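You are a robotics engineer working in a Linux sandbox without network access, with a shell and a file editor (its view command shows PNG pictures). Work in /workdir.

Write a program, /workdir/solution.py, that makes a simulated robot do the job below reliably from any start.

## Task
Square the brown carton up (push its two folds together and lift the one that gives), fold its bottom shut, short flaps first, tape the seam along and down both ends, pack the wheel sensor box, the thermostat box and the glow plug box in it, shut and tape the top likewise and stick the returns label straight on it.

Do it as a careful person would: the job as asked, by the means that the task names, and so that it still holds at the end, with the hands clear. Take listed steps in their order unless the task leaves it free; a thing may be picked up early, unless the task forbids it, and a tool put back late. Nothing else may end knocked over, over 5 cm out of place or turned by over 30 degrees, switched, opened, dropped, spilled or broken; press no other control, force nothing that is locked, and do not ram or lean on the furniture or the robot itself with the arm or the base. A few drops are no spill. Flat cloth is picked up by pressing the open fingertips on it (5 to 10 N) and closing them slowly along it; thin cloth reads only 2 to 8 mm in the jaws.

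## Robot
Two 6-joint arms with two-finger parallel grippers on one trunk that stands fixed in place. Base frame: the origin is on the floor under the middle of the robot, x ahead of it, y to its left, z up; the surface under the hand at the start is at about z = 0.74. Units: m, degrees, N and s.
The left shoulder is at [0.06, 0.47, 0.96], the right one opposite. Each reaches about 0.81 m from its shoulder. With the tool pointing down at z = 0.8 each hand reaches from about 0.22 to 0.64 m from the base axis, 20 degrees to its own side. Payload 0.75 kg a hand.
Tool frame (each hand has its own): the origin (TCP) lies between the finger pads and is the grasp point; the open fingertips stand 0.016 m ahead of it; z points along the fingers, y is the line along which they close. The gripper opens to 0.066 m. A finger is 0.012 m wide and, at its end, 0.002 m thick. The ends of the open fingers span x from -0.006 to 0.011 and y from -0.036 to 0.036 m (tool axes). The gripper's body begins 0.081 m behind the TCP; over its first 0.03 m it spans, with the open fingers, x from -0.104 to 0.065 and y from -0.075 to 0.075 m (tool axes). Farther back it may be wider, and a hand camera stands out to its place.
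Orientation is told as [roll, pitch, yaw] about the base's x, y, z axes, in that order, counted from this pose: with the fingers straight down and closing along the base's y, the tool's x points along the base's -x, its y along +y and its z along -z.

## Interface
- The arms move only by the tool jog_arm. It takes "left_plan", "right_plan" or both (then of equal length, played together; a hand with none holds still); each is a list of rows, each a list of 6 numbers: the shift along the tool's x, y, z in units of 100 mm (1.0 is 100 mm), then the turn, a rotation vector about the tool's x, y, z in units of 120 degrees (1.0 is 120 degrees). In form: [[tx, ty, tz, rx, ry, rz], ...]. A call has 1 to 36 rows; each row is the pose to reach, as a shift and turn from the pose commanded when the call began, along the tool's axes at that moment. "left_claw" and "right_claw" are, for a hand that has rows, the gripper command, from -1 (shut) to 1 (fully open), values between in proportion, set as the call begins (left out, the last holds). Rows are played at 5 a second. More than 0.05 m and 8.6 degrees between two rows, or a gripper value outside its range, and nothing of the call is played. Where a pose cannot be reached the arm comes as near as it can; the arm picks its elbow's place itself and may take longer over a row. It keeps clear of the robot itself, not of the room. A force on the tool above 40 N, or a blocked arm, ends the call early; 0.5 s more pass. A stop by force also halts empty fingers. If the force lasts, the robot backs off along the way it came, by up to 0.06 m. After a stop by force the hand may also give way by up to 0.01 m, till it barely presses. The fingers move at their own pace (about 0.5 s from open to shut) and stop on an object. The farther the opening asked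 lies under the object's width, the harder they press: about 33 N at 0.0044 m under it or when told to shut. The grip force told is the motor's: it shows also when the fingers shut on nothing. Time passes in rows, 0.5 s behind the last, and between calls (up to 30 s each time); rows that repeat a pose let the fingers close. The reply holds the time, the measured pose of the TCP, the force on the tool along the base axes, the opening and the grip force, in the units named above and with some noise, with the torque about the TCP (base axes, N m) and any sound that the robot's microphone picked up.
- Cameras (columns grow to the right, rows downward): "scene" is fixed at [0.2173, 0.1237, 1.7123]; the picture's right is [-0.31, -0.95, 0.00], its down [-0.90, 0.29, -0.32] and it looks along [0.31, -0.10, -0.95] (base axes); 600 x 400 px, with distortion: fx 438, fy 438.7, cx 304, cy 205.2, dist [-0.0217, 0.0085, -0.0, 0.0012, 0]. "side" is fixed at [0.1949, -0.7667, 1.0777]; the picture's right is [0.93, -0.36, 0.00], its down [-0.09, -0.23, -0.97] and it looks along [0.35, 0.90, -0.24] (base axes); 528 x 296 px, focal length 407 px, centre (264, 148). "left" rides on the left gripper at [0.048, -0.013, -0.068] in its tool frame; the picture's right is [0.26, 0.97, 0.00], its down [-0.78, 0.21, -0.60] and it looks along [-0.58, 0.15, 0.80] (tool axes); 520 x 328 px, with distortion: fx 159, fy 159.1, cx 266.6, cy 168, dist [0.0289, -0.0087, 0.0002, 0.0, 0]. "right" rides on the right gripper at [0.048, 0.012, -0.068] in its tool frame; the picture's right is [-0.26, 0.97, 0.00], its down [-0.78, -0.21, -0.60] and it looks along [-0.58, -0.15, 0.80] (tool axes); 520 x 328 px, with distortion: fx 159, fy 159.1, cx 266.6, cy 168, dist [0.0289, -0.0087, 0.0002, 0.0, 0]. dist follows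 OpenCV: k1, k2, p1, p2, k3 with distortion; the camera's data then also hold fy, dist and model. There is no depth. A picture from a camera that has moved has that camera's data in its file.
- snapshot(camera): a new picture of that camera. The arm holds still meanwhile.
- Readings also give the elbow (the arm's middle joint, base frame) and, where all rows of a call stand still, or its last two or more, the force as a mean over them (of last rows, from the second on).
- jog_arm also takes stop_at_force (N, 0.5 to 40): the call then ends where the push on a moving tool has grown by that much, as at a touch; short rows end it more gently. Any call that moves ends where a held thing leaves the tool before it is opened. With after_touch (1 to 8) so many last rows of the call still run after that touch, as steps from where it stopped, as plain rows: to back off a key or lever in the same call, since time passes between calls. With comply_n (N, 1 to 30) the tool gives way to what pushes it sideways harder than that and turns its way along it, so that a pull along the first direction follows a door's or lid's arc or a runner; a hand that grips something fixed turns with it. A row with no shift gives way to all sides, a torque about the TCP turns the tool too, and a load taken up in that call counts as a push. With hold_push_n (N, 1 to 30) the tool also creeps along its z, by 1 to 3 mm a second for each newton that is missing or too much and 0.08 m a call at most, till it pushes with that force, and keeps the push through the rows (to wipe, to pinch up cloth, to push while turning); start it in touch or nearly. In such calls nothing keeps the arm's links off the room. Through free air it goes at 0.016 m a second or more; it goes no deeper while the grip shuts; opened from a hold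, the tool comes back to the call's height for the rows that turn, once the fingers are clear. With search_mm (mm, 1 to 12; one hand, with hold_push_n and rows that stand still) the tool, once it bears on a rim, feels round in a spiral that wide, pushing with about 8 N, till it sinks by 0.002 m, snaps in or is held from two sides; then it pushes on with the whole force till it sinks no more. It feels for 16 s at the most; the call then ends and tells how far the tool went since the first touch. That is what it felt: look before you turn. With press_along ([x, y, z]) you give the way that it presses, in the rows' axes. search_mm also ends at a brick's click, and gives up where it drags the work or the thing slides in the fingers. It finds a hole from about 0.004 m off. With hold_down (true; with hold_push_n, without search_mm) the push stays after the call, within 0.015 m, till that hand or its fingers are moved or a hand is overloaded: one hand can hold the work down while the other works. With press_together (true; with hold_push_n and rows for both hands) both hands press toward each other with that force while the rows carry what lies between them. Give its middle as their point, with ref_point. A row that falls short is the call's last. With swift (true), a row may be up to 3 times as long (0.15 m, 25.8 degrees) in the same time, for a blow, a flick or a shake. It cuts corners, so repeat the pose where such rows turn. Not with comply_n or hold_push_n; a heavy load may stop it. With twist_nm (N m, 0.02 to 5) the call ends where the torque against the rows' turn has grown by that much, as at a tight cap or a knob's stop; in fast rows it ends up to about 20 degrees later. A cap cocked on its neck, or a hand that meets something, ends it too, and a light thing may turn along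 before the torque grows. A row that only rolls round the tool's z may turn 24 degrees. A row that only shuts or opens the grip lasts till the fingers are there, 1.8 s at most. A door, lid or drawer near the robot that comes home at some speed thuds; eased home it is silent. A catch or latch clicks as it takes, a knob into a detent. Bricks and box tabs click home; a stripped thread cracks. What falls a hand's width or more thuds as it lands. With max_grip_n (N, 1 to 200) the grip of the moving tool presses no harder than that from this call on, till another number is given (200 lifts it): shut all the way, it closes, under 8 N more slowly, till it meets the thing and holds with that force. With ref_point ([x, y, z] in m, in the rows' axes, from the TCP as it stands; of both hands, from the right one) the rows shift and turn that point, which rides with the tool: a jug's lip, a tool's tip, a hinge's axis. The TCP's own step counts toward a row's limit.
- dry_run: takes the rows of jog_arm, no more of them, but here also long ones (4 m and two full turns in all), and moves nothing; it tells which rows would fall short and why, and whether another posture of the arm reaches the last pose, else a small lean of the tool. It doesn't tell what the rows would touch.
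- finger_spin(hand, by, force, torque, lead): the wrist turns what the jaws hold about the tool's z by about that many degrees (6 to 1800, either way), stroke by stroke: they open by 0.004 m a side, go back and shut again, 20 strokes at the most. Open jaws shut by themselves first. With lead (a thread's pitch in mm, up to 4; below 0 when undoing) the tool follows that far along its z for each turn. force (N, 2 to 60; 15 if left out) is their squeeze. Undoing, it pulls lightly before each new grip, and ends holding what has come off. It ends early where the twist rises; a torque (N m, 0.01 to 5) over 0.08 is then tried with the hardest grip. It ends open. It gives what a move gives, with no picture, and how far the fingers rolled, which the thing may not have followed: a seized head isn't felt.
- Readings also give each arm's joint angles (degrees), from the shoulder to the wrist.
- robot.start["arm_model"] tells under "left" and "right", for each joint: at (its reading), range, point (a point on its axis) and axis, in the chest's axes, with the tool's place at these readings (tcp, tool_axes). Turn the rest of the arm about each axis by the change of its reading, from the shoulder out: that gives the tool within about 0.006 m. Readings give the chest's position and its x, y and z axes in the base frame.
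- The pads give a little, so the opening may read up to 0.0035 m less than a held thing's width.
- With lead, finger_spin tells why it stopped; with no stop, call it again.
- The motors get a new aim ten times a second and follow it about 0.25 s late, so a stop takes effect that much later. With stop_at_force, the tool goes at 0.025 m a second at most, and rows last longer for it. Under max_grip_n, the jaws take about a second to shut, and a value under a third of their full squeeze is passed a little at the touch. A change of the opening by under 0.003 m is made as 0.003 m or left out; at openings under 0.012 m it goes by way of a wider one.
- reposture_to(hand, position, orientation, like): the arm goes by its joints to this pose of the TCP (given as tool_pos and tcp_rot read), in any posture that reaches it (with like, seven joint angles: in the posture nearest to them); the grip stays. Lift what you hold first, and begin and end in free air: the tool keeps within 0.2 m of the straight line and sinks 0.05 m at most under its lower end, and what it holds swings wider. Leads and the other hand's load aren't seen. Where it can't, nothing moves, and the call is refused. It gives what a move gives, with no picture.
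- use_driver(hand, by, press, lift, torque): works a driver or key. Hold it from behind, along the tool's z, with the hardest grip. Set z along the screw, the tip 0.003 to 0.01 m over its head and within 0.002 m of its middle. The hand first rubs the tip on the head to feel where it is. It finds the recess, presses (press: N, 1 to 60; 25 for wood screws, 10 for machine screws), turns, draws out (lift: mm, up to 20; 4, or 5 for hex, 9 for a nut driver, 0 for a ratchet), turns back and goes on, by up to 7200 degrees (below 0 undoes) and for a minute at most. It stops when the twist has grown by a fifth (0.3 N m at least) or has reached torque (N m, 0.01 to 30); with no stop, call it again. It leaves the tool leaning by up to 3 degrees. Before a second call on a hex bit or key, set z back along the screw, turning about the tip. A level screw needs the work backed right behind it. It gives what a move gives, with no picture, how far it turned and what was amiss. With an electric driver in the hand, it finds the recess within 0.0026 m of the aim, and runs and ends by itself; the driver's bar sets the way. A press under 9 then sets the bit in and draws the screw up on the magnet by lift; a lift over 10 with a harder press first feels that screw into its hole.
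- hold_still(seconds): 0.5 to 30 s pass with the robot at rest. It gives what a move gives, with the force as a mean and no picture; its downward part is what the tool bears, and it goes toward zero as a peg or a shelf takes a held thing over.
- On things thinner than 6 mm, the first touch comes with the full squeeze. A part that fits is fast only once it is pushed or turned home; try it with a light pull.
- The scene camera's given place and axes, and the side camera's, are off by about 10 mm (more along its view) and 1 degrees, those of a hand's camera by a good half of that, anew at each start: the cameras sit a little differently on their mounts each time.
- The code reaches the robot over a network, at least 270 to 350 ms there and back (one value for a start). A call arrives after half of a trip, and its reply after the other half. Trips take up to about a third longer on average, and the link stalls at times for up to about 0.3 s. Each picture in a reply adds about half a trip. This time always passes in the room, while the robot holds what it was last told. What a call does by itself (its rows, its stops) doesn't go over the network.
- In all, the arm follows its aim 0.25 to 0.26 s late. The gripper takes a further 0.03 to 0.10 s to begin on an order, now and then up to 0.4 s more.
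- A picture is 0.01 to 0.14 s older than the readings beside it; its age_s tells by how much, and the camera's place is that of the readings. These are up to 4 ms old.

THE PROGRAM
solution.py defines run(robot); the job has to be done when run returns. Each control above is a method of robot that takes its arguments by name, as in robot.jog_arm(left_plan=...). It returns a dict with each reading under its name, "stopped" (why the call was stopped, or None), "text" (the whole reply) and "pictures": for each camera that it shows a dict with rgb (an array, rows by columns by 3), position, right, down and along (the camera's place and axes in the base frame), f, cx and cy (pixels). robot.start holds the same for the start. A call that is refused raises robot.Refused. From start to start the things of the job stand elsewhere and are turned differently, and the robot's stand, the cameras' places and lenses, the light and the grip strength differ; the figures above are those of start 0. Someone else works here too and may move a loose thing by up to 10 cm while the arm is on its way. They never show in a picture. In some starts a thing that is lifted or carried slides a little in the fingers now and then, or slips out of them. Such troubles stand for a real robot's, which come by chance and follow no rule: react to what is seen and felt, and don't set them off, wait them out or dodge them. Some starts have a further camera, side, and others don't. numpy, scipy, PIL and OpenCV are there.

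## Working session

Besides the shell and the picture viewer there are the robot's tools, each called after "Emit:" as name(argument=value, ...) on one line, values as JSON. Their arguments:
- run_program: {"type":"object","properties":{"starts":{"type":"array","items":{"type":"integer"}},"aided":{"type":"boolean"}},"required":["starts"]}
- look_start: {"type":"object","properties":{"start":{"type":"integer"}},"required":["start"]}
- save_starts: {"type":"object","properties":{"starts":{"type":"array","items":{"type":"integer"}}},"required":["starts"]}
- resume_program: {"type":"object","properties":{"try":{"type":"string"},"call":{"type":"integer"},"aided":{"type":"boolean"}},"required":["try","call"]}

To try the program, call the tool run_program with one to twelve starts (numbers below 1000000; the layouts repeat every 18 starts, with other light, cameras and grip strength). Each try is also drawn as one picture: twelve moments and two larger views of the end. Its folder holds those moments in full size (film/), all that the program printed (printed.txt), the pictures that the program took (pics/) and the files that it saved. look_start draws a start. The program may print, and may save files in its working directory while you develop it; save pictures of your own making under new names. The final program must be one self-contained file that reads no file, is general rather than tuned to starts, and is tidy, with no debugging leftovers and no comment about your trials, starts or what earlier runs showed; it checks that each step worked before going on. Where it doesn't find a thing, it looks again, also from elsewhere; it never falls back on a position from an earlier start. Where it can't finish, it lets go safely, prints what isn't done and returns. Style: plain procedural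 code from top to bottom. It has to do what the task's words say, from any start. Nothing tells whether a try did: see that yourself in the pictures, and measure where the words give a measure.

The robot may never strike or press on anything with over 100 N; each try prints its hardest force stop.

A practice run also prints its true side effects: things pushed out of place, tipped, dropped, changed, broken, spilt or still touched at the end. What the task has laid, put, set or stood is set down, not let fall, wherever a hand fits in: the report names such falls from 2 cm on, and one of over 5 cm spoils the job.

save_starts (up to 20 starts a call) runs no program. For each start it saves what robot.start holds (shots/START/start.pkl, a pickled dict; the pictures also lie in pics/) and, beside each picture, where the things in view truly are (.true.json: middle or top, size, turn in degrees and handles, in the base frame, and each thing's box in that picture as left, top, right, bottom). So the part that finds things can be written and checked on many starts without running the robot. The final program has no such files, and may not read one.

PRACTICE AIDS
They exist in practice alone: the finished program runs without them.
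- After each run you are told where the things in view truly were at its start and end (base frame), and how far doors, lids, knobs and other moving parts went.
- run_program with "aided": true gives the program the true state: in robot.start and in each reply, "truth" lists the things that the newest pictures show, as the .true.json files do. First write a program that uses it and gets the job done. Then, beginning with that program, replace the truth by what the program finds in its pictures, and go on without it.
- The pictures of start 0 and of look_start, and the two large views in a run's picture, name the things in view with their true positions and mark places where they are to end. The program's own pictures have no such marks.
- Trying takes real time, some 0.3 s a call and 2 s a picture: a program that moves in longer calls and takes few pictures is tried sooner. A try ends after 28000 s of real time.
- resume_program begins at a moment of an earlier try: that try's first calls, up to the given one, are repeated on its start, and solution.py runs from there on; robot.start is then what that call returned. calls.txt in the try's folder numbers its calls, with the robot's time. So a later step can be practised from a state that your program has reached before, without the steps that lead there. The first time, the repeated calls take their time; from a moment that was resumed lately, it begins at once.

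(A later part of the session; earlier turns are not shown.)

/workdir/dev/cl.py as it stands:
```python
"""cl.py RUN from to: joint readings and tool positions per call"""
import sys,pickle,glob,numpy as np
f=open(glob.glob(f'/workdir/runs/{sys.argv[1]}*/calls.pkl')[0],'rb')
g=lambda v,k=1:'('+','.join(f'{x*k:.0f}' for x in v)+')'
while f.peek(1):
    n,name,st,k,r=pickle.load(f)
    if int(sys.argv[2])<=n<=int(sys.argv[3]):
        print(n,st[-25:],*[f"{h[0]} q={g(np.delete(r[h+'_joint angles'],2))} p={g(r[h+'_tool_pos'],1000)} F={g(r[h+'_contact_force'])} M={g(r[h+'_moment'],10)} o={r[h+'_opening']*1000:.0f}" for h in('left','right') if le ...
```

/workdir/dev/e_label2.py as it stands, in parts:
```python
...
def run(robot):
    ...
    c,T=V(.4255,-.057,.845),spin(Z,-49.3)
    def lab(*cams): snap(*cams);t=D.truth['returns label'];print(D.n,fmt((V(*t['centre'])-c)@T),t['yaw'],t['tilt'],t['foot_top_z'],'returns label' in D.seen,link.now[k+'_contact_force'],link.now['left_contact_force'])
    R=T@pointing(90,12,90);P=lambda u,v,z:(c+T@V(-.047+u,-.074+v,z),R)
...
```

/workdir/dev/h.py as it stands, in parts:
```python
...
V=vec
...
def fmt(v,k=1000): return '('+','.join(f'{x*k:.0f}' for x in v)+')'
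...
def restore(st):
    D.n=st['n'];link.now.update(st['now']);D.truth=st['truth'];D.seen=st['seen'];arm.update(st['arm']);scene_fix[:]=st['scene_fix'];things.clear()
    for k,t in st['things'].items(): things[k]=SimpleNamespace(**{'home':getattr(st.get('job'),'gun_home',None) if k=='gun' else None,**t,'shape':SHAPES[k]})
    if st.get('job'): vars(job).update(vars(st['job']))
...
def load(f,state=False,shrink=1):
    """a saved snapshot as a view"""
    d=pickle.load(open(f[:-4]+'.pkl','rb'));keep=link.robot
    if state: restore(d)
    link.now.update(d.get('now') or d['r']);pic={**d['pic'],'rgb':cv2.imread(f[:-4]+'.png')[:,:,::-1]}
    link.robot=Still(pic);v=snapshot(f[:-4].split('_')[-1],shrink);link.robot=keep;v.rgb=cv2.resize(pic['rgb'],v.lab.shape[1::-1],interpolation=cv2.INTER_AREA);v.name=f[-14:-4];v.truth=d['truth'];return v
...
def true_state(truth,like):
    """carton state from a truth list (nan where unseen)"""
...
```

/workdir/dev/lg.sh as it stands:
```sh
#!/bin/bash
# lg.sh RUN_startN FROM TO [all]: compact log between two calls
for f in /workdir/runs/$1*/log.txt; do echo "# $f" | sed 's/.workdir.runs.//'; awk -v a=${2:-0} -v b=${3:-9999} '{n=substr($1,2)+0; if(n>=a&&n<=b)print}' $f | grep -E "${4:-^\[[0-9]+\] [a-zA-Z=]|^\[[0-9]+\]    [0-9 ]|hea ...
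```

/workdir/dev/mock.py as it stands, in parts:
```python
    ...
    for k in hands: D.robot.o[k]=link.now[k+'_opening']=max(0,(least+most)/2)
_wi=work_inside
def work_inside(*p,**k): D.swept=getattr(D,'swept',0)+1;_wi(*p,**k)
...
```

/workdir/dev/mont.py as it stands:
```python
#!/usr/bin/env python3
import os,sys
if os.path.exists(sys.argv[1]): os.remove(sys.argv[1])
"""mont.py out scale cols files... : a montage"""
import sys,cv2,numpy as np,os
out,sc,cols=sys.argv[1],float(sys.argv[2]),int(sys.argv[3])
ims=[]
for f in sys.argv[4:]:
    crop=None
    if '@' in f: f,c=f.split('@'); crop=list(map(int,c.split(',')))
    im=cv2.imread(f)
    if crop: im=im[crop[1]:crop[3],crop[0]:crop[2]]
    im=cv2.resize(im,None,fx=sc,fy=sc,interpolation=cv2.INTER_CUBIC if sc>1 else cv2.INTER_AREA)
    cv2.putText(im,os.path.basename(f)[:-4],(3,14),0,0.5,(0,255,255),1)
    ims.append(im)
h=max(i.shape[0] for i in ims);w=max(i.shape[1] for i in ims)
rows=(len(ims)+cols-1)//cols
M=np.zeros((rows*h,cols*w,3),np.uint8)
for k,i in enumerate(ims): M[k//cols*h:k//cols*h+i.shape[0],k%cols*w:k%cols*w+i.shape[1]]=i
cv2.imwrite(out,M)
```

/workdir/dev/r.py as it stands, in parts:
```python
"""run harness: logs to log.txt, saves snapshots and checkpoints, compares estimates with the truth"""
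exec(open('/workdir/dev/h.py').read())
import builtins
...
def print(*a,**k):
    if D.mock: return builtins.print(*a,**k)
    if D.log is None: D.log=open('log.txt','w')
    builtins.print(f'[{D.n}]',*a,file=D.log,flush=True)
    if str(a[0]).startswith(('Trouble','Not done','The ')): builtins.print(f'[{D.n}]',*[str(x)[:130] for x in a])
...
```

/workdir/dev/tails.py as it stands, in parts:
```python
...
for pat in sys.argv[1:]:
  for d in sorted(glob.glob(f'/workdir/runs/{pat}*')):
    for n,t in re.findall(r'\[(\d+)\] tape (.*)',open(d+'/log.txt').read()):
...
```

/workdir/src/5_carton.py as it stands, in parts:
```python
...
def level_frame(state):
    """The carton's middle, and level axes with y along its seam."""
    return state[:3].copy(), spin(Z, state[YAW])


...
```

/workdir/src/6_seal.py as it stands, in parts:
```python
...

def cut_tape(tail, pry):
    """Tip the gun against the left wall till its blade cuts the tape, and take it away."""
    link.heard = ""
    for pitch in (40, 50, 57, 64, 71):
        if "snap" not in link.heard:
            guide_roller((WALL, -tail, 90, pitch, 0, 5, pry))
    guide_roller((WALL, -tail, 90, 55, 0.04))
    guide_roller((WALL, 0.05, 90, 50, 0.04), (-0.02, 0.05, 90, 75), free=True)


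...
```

View /workdir/v/a.png

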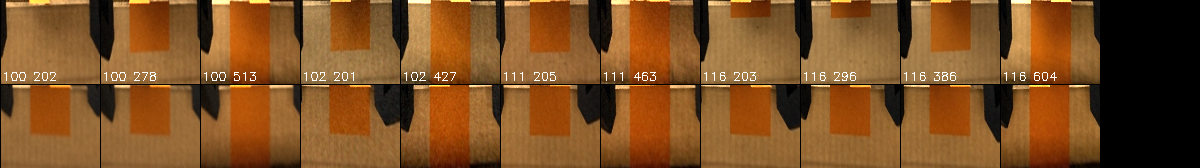

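```bash
cd /workdir && cat > dev/wall2.py <<'EOF'
"""second-wall readings per taping pass"""
exec(open('/workdir/dev/h.py').read())
import re
for pat in sys.argv[1:]:
  for d in sorted(glob.glob(f'/workdir/runs/{pat}*')):
    f=open(d+'/calls.pkl','rb');C=[]
    while f.peek(1): C.append(pickle.load(f))
    for n,t in re.findall(r'\[(\d+)\] tape \[np.float64\(([\d.]+)',open(d+'/log.txt').read()):
        n=int(n);cut=[c for c in C if n-30<c[0]<n and 'cut_tape' in c[2]];k=cut[0][0]
        fs_=sorted(glob.glob(d+'/s*_scene.pkl'),key=lambda s:int(s.split('/s')[-1][:-10]));num=lambda s:int(s.split('/s')[-1][:-10])
        before=[s for s in fs_ if num(s)<k];after=pickle.load(open([s for s in fs_ if num(s)>k][0],'rb'));st=pickle.load(open(before[-1],'rb'));restore(st)
        s=things['carton'].state.copy();m,a=level_frame(s);t0=true_state(st['truth'],s);t1=true_state(after['truth'],s)
        out=[d.split('start')[1],n,t,'edge',fmt((t0[:3]-m)@a),f'{t0[5]-s[5]:.0f}','after',fmt((t1[:3]-m)@a),f'{t1[5]-s[5]:.0f}',f"G{cut[0][4]['right_finger_force']:.0f}"]
        for c in [c for c in C if k-2<=c[0]<=k+2]: out.append(f"{V(*c[4]['right_moment'])@a[:,0]:.2f}/{c[4]['right_opening']*1000:.1f}")
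        print(*out,'L',round(C[[c[0] for c in C].index(k)][4]['left_contact_force'][2]))
EOF
python3 dev/wall2.py 091 089; grep "in hand gun" runs/091_start1{00,16}/log.txt | sed 's/.*log.txt://; s/in hand gun//' | head -16 | cut -c1-70
```

```text
100 202 0.0 edge (2,2,-1) -0 after (3,1,-1) 1 G29 0.32/21.8 0.88/23.8 0.75/24.0 0.74/24.0 0.11/23.8 L 13
100 278 1.0 edge (-5,2,-1) 0 after (-3,-0,-1) 1 G30 0.31/21.8 0.85/23.8 0.73/23.8 0.82/24.0 0.16/24.0 L 12
100 513 1.0 edge (-5,3,-0) -0 after (-4,2,-0) 0 G30 0.31/21.8 0.78/24.0 0.71/24.0 0.78/24.2 0.19/23.6 L 12
102 201 1.0 edge (3,-2,-1) -0 after (9,-7,-1) 4 G33 0.25/21.7 0.88/22.6 0.89/22.6 0.87/22.9 0.91/22.9 L 9
102 427 1.0 edge (-2,-2,-0) -0 after (-2,-4,-0) -0 G33 0.24/21.7 0.85/22.6 0.82/22.6 0.77/22.9 0.17/22.9 L 12
111 205 1.0 edge (6,-7,-1) -0 after (8,-8,-1) 2 G33 0.28/22.0 0.88/22.7 0.74/22.7 0.87/23.0 0.84/23.0 L 11
111 463 1.0 edge (-2,-5,-0) -1 after (-2,-7,-0) -1 G33 0.30/22.0 0.86/23.0 0.81/23.0 0.82/23.0 0.15/23.0 L 12
116 203 0.5 edge (5,-2,-1) 0 after (10,-6,-1) 4 G29 0.28/21.7 -0.86/22.6 -0.68/22.9 -0.88/22.9 -0.82/22.9 L 10
116 296 0.5 edge (-0,-2,-1) 0 after (4,-5,-1) 3 G29 0.24/21.7 -0.87/22.6 -0.63/22.6 -0.87/22.9 -0.99/22.9 L 10
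116 386 1.0 edge (-0,-1,-1) 0 after (4,-6,-1) 3 G30 0.27/21.7 0.81/23.2 0.83/23.2 0.93/23.6 0.15/23.2 L 9
116 604 1.0 edge (0,-0,-0) 0 after (2,-0,-0) 1 G29 0.23/21.7 0.90/23.6 0.83/23.6 0.92/23.9 0.10/23.9 L 10
24 204 1.0 edge (9,0,-1) 1 after (13,-3,-1) 4 G33 0.27/21.8 0.89/22.4 0.89/22.4 0.88/22.8 0.85/22.8 L 10
24 281 1.0 edge (1,0,-1) 0 after (6,-5,-1) 3 G33 0.25/21.8 0.87/22.1 0.82/22.4 0.81/22.4 0.93/22.8 L 11
29 224 1.0 edge (4,-1,-1) 1 after (6,-4,-1) 2 G33 0.39/21.8 0.84/22.9 0.75/22.9 0.78/23.0 0.92/23.1 L 10
29 301 1.0 edge (-3,1,-1) 0 after (2,-4,-1) 3 G34 0.26/21.8 0.80/22.8 0.79/22.8 0.85/22.9 0.90/22.9 L 9
29 550 1.0 edge (-2,1,-0) 0 after (-2,-1,-0) 0 G33 0.28/21.8 0.84/23.0 0.86/23.0 0.96/23.2 0.81/23.2 L 11
29 626 1.0 edge (-2,2,-0) 0 after (-2,0,-0) 0 G33 0.30/21.8 0.87/23.3 0.73/23.3 0.85/23.4 0.12/23.4 L 10
32 200 1.0 edge (4,-2,-1) -0 after (11,-12,-1) 6 G34 0.37/21.8 0.81/23.0 0.71/23.0 0.79/23.0 0.19/23.0 L 8
32 290 1.0 edge (-1,-2,-1) -0 after (2,-6,-1) 1 G33 0.27/21.8 0.85/23.0 0.73/23.0 0.76/23.0 0.81/23.0 L 10
32 572 1.0 edge (-0,-3,-0) -0 after (0,-4,-0) -0 G33 0.26/21.8 0.79/23.0 0.87/23.4 0.93/23.7 0.14/23.0 L 10
39 203 1.0 edge (5,-5,-1) -1 after (6,-5,-1) -0 G23 0.29/21.8 0.76/26.2 0.71/26.2 0.76/26.2 0.14/25.3 L 12
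39 435 1.0 edge (-3,-4,-0) -1 after (-3,-6,-0) -1 G23 0.27/21.8 0.73/25.9 0.84/25.9 0.78/26.2 0.11/25.0 L 13
43 202 1.0 edge (4,-1,-1) 0 after (8,-4,-1) 3 G33 0.27/21.9 0.85/22.6 0.73/22.6 0.88/22.8 0.83/23.0 L 12
43 279 1.0 edge (-2,-1,-1) -0 after (3,-6,-1) 3 G33 0.25/21.9 0.81/22.4 0.85/22.4 0.84/22.8 0.88/22.8 L 8
44 202 1.0 edge (4,-2,-1) 1 after (6,-2,-1) 2 G33 0.28/21.7 0.89/23.2 0.74/23.2 0.87/23.5 0.93/23.5 L 12
[164]  (0,0,3) (0,1,-0)  true-est (-6,1,-1) yaw -3 tilt 91
[170]  (6,-0,6) (-0,2,360)  true-est (-5,1,-0) yaw -6 tilt 92
[178]  (-2,-0,-6) (-0,-2,0)  true-est (-6,0,-2) yaw -2 tilt 87
[240]  (1,-0,5) (0,1,-0)  true-est (-6,1,-0) yaw -3 tilt 92
[246]  (4,-0,1) (-0,1,360)  true-est (-6,2,-1) yaw -19 tilt 91
[254]  (-2,0,-10) (-0,-3,-360)  true-est (-5,0,-2) yaw -1 tilt 86
[475]  (-1,-0,6) (0,2,-0)  true-est (-7,1,-1) yaw 1 tilt 92
[481]  (6,-0,2) (-0,1,360)  true-est (-5,1,1) yaw -29 tilt 92
[489]  (-2,0,-10) (-0,-4,-360)  true-est (-5,1,-1) yaw -1 tilt 87
[162]  (0,-0,-5) (-0,-1,-0)  true-est (1,0,1) yaw -1 tilt 89
[168]  (4,0,2) (-0,1,360)  true-est (2,0,1) yaw -19 tilt 92
[176]  (-1,-0,-5) (0,-2,0)  true-est (0,0,-1) yaw 1 tilt 89
[255]  (-2,0,-6) (0,-1,-0)  true-est (1,0,0) yaw -9 tilt 89
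[261]  (4,0,7) (-0,2,360)  true-est (3,-0,-0) yaw -8 tilt 93
[269]  (-1,-0,-7) (-0,-3,0)  true-est (-1,-0,-0) yaw 2 tilt 88
[348]  (3,0,-6) (-0,-1,-0)  true-est (1,0,1) yaw -11 tilt 89
```

```bash
cd /workdir && grep -E "^\[(17[1-9]|18[0-4]|24[7-9]|25[0-9])\]   \." runs/091_start100/log.txt | sed 's/seal:[0-9]*>draw_tape//; s/>guide_roller:143//' | cut -c1-100; python3 dev/cl.py 091_start100 175 182 | cut -c1-4,30-;  python3 dev/cl.py 091_start100 251 258 | cut -c1-4,30-; python3 dev/mont.py v/a.png 2 3 runs/091_start100/s201_left.png@150,100,380,260 runs/091_start100/s178_scene.png@220,150,400,310 runs/091_start100/s254_scene.png@220,150,400,310
```

```text
[171]   . :180 rF=(-3,-7,3) o=21.8 heard: rip, rip, rip
[172]   . :182 lF=(-0,0,-5) o=47.6
[173]   . :183 lF=(-9,6,-2) o=0.0
[174]   . :184 lF=(4,1,17) o=0.0
[175]   . :185 rF=(-4,-5,-3) o=21.8 heard: rip, rip, rip, rip
[176]   . :186 rF=(-2,-10,-5) o=21.8
[179]   . :188 rF=(0,-12,-4) o=21.8
[180]   . :189 rF=(-4,6,-1) o=23.8
[181]   . :190>cut_tape:165 rF=(-2,16,-7) o=24.0
[182]   . :190>cut_tape:165 rF=(-2,14,-8) o=24.0 heard: snap
[183]   . :190>cut_tape:166 rF=(-1,-12,-3) o=23.8
[184]   . :190>cut_tape:167 rF=(2,12,-3) o=23.0
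[247]   . :180 rF=(-3,-6,4) o=21.8 heard: rip, rip, rip
[248]   . :182 lF=(-0,1,-5) o=48.0
[249]   . :183 lF=(-11,6,-2) o=0.0
[250]   . :184 lF=(4,2,16) o=0.0
[251]   . :185 rF=(-1,-9,4) o=21.8 heard: rip, rip, rip, rip
[252]   . :186 rF=(-2,-11,-5) o=21.8
[255]   . :188 rF=(-2,-12,-3) o=21.8
[256]   . :189 rF=(-4,6,-1) o=23.8 heard: rip, rip
[257]   . :190>cut_tape:165 rF=(-1,15,-9) o=23.8
[258]   . :190>cut_tape:165 rF=(-2,15,-7) o=24.0 heard: snap
[259]   . :190>cut_tape:166 rF=(-1,-11,-4) o=24.0
175  r q=(71,14,96,68,-36,-66) p=(352,42,1115) F=(-4,-5,-3) M=(4,1,-2) o=22
176  r q=(75,18,89,77,-38,-84) p=(328,74,1115) F=(-2,-10,-5) M=(1,1,2) o=22
179  r q=(86,39,74,74,-50,-119) p=(257,163,1028) F=(0,-12,-4) M=(2,2,2) o=22
180  r q=(85,41,79,67,-51,-119) p=(255,156,984) F=(-4,6,-1) M=(6,7,2) o=24
181  r q=(84,36,83,66,-50,-110) p=(270,139,1007) F=(-2,16,-7) M=(7,4,-2) o=24
182  r q=(81,31,88,64,-48,-99) p=(287,118,1026) F=(-2,14,-8) M=(6,4,-3) o=24
251  r q=(70,15,96,62,-36,-63) p=(362,41,1123) F=(-1,-9,4) M=(-2,-1,2) o=22
252  r q=(75,19,90,72,-38,-81) p=(333,77,1111) F=(-2,-11,-5) M=(2,2,2) o=22
255  r q=(84,38,76,69,-48,-114) p=(262,163,1027) F=(-2,-12,-3) M=(2,2,2) o=22
256  r q=(84,41,81,62,-50,-116) p=(260,156,984) F=(-4,6,-1) M=(6,6,2) o=24
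257  r q=(82,36,85,61,-48,-106) p=(275,139,1006) F=(-1,15,-9) M=(7,3,-1) o=24
258  r q=(80,31,90,59,-47,-95) p=(292,118,1025) F=(-2,15,-7) M=(8,3,-2) o=24
```

View /workdir/v/a.png

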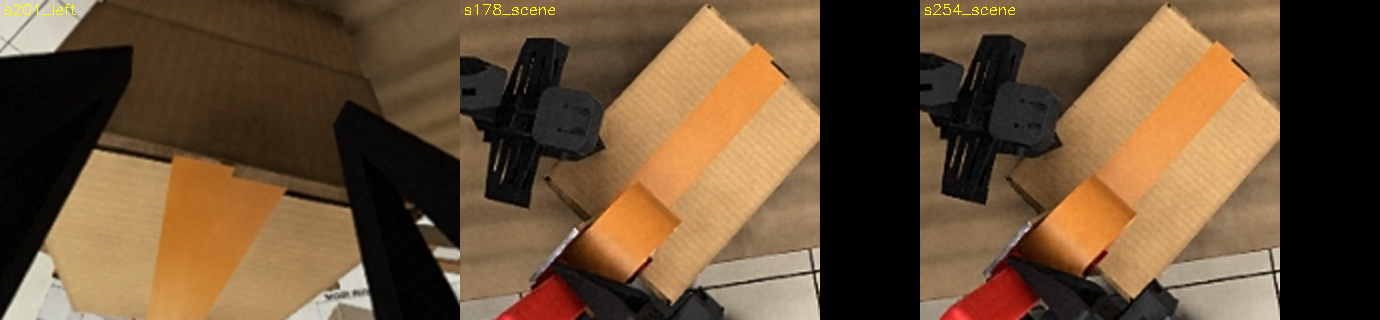

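```bash
cd /workdir && L(){ sh dev/lg.sh "$@" | sed 's/>travel:341>swing:168//; s/work_inside/wi/; s/approach:118/ap/' | cut -c1-140; }; L 091_start100 385 432 "inside \(|in hand|put_in:1[67][0-9] |carton"; python3 dev/cl.py 091_start100 412 413;python3 dev/cl.py 091_start100 422 423; L 091_start102 428 456 "label|Trou" | grep -v "ap \|rest"; python3 dev/cl.py 091_start102 436 439; grep -h "inside (.*) (.*) (.*) (" runs/091*/log.txt | cut -c1-120; python3 dev/mont.py v/a.png 1 3 runs/091_start100/s411_left.png runs/091_start102/s435_right.png runs/091_start102/s442_right.png
```

```text
# 091_start100/log.txt
[386] carton sl 0.70 (437,-50,792) 0 360 36 89 0/1/3/1 | true (428,-50,792) 0 360 36 88 0/0/1/-1
[386] inside (-42,1)/(-40,0,-0) (37,4)/(40,3,-0) (-14,9)
[396] carton sl 0.69 (440,-47,792) 0 360 36 89 0/1/3/1 | true (432,-46,792) 0 360 36 88 0/0/1/-1
[396] inside (-60,-1)/(-59,-3,-0) (54,4)/(57,3,-0) (-34,26)
[410] carton sl 0.74 (440,-46,792) 0 360 36 89 1/1/2/1 | true (432,-46,792) 0 360 36 88 0/0/1/-1
[411] in hand glow plug (0,0,-2) (-0,-1,-0) true-est (-2,3,1) yaw -1 tilt 1
[412] . pack:190>put_in:169 lF=(-2,-3,6) o=45.0
[413] . pack:190>put_in:171 lF=(8,-13,1) o=45.2
[417] Trouble while packing the glow plug: the glow plug box does not get down to the carton's floor.
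[420] carton sl 0.78 (440,-45,792) 0 360 36 88 1/1/2/1 | true (432,-46,792) 0 360 36 88 0/0/1/-1
[421] in hand glow plug (-1,0,0) (0,1,-0) true-est (-3,2,1) yaw 0 tilt 1
[422] . pack:190>put_in:169 lF=(-5,4,5) o=45.2
[424] . pack:190>put_in:175 lF=(4,-5,0) o=52.0
[428] carton sl 0.73 (438,-43,792) 0 360 36 88 1/1/1/1 | true (431,-44,792) 0 360 36 88 0/0/1/-1
[428] inside (-55,-4)/(-54,-3,-0) (50,1)/(53,1,-0) (-4,-5)/(-2,-5,-0) (-29,21)
[429] carton s 0.77 (440,-43,792) 0 360 36 88 1/1/1/0 | true (431,-44,792) 0 360 36 88 0/0/1/-1
412 pack:190>put_in:169 l q=(55,58,50,-2,51,2) p=(435,-53,791) F=(-2,-3,6) M=(3,0,0) o=45
413 pack:190>put_in:171 l q=(55,35,54,-2,70,2) p=(407,-7,988) F=(8,-13,1) M=(-2,-2,0) o=45
422 pack:190>put_in:169 l q=(55,58,49,-3,52,3) p=(433,-52,788) F=(-5,4,5) M=(3,1,0) o=45
423 0>put_in:174>set_jaws:348 l q=(55,58,49,-3,52,3) p=(432,-52,787) F=(-7,10,7) M=(1,2,-0) o=48
# 091_start102/log.txt
[431] label s 0.83 (407,-328,815) 0 | true-est (-2,-2,0) yaw -0 tilt 0
[432] . stick_label:259>take_label:208>ap>set_jaws:348 rF=(6,-0,2) o=29.9
[435] label sr 0.85 (407,-328,815) -0 | true-est (-2,-2,0) yaw 0 tilt 0
[436] . stick_label:259>take_label:209 rF=(2,-1,2) o=29.9
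[437] . stick_label:259>take_label:210 rF=(4,-3,-7) o=29.9
[438] . stick_label:259>take_label:211>grip:354>set_jaws:348 rF=(3,0,-8) o=4.6
[439] . stick_label:259>take_label:211>grip:357>set_jaws:348 rF=(4,-1,-7) o=29.6
[439] raised at stick_label:259>take_label:211>grip:358
[443] Trouble while sticking the label on: the right hand got no proper grip.
[447] label s 0.83 (408,-328,815) 0 | true-est (-3,-2,0) yaw -0 tilt 0
[450] label sr 0.85 (407,-328,815) 0 | true-est (-2,-2,0) yaw -0 tilt 0
[451] . stick_label:259>take_label:209 rF=(2,-1,2) o=29.6
[452] . stick_label:259>take_label:210 rF=(5,-2,-6) o=29.6
[453] . stick_label:259>take_label:211>grip:354>set_jaws:348 rF=(2,-2,0) o=0.0
[454] . stick_label:259>take_label:213 rF=(-0,0,-5) o=0.0
[455] . stick_label:261>lay_label:229>set_jaws:348 lF=(4,-0,0) o=0.0
436 _label:259>take_label:209 r q=(-18,41,125,70,83,-79) p=(358,-370,814) F=(2,-1,2) M=(2,0,1) o=30
437 _label:259>take_label:210 r q=(-16,41,125,71,83,-79) p=(357,-359,817) F=(4,-3,-7) M=(2,0,1) o=30
438 211>grip:354>set_jaws:348 r q=(-16,41,125,71,83,-78) p=(357,-358,818) F=(3,0,-8) M=(10,4,0) o=5
439 211>grip:357>set_jaws:348 r q=(-16,41,125,71,83,-79) p=(357,-358,817) F=(4,-1,-7) M=(1,0,0) o=30
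[428] inside (-55,-4)/(-54,-3,-0) (50,1)/(53,1,-0) (-4,-5)/(-2,-5,-0) (-29,21)
[342] inside (-59,-1)/(-60,1,-0) (56,-3)/(57,-3,-1) (-2,1)/(-2,2,-0) (-33,28)
[367] inside (-57,7)/(-59,6,-0) (58,-4)/(56,-6,-1) (-0,0)/(-2,-1,-0) (-31,30)
[379] inside (-59,-2)/(-59,-3,-0) (56,-5)/(57,-6,-1) (-2,0)/(-2,-0,-0) (-32,27)
[519] inside (-58,3)/(-59,1,-0) (58,3)/(58,1,-0) (-0,-2)/(-2,-4,-0) (-32,31)
```

View /workdir/v/a.png

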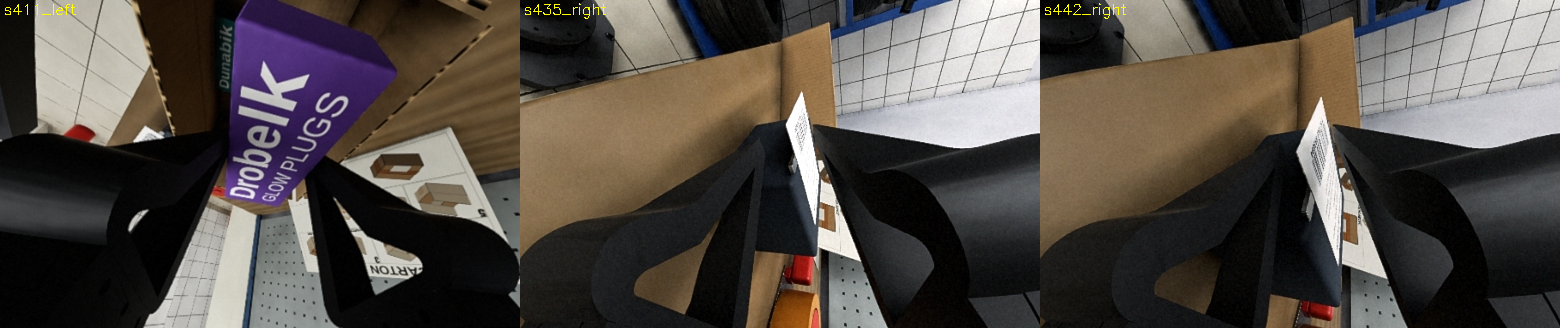

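```bash
cd /workdir && ls . src dev runs | head -150 && wc -l src/*.py && cat solution.py
```

```text
.:
__pycache__
dev
old
pics
runs
shots
solution.py
src
start0
v

dev:
__pycache__
boxes.py
build.sh
camfit.py
cl.py
e1.py
e_flaps.py
e_flip.py
e_fork.py
e_gundown.py
e_hold.py
e_label.py
e_label2.py
e_pack.py
e_pin.py
e_roll.py
e_short.py
e_square.py
e_squeeze.py
e_squeeze2.py
e_tape.py
e_top.py
e_turn.py
e_wall.py
e_yaw.py
ed.py
end.py
h.py
ins.py
joff.py
layouts.pkl
lg.sh
lib.py
mk.sh
mock.py
mont.py
r.py
red.py
stub.sh
t_carton.py
t_design.py
t_dims.py
t_dry.py
t_find.py
t_kin.py
t_layouts.py
t_leaf.py
t_sag.py
tails.py
wall2.py

runs:
002_start0
003_start0
004_start0
005_start0
006_start0
007_start0
008_start0
008_start1
008_start4
009_start0
010_start0
011_start0
012_start0
013_start0
014_start0
015_start0
016_start0
017_start0
018_start0
019_start0
020_start0
021_start0
022_start0
023_start0
024_start0
025_start0
026_start0
027_start0
028_start0
029_start0
030_start0
031_start0
032_start0
033_start0
034_start0
035_start0
036_start0
037_start0
038_start0
039_start0
040_start0
041_start0
042_start0
043_start0
044_start0
045_start0
046_start0
047_start0
048_start0
049_start0
050_start0
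051_start0
052_start0
053_start0
054_start0
055_start0
056_start0
057_start0
058_start1
058_start4
059_start1
059_start4
060_start0
061_start0
062_start0
063_start0
064_start0
065_start0
066_start0
067_start0
068_start0
069_start0
070_start0
071_start0
072_start0
073_start0
074_start0
075_start0
076_start0
077_start21
077_start25
077_start26
077_start32
078_start24
   87 src/0_geometry.py
   96 src/1_things.py
  398 src/2_arm.py
  225 src/3_sight.py
  165 src/4_find.py
  240 src/5_carton.py
  244 src/6_seal.py
  268 src/7_pack.py
   96 src/8_job.py
 1819 total
exec(open('/workdir/dev/r.py').read())
def run(robot):
    global TRIES
    go(robot,tries=3)
```

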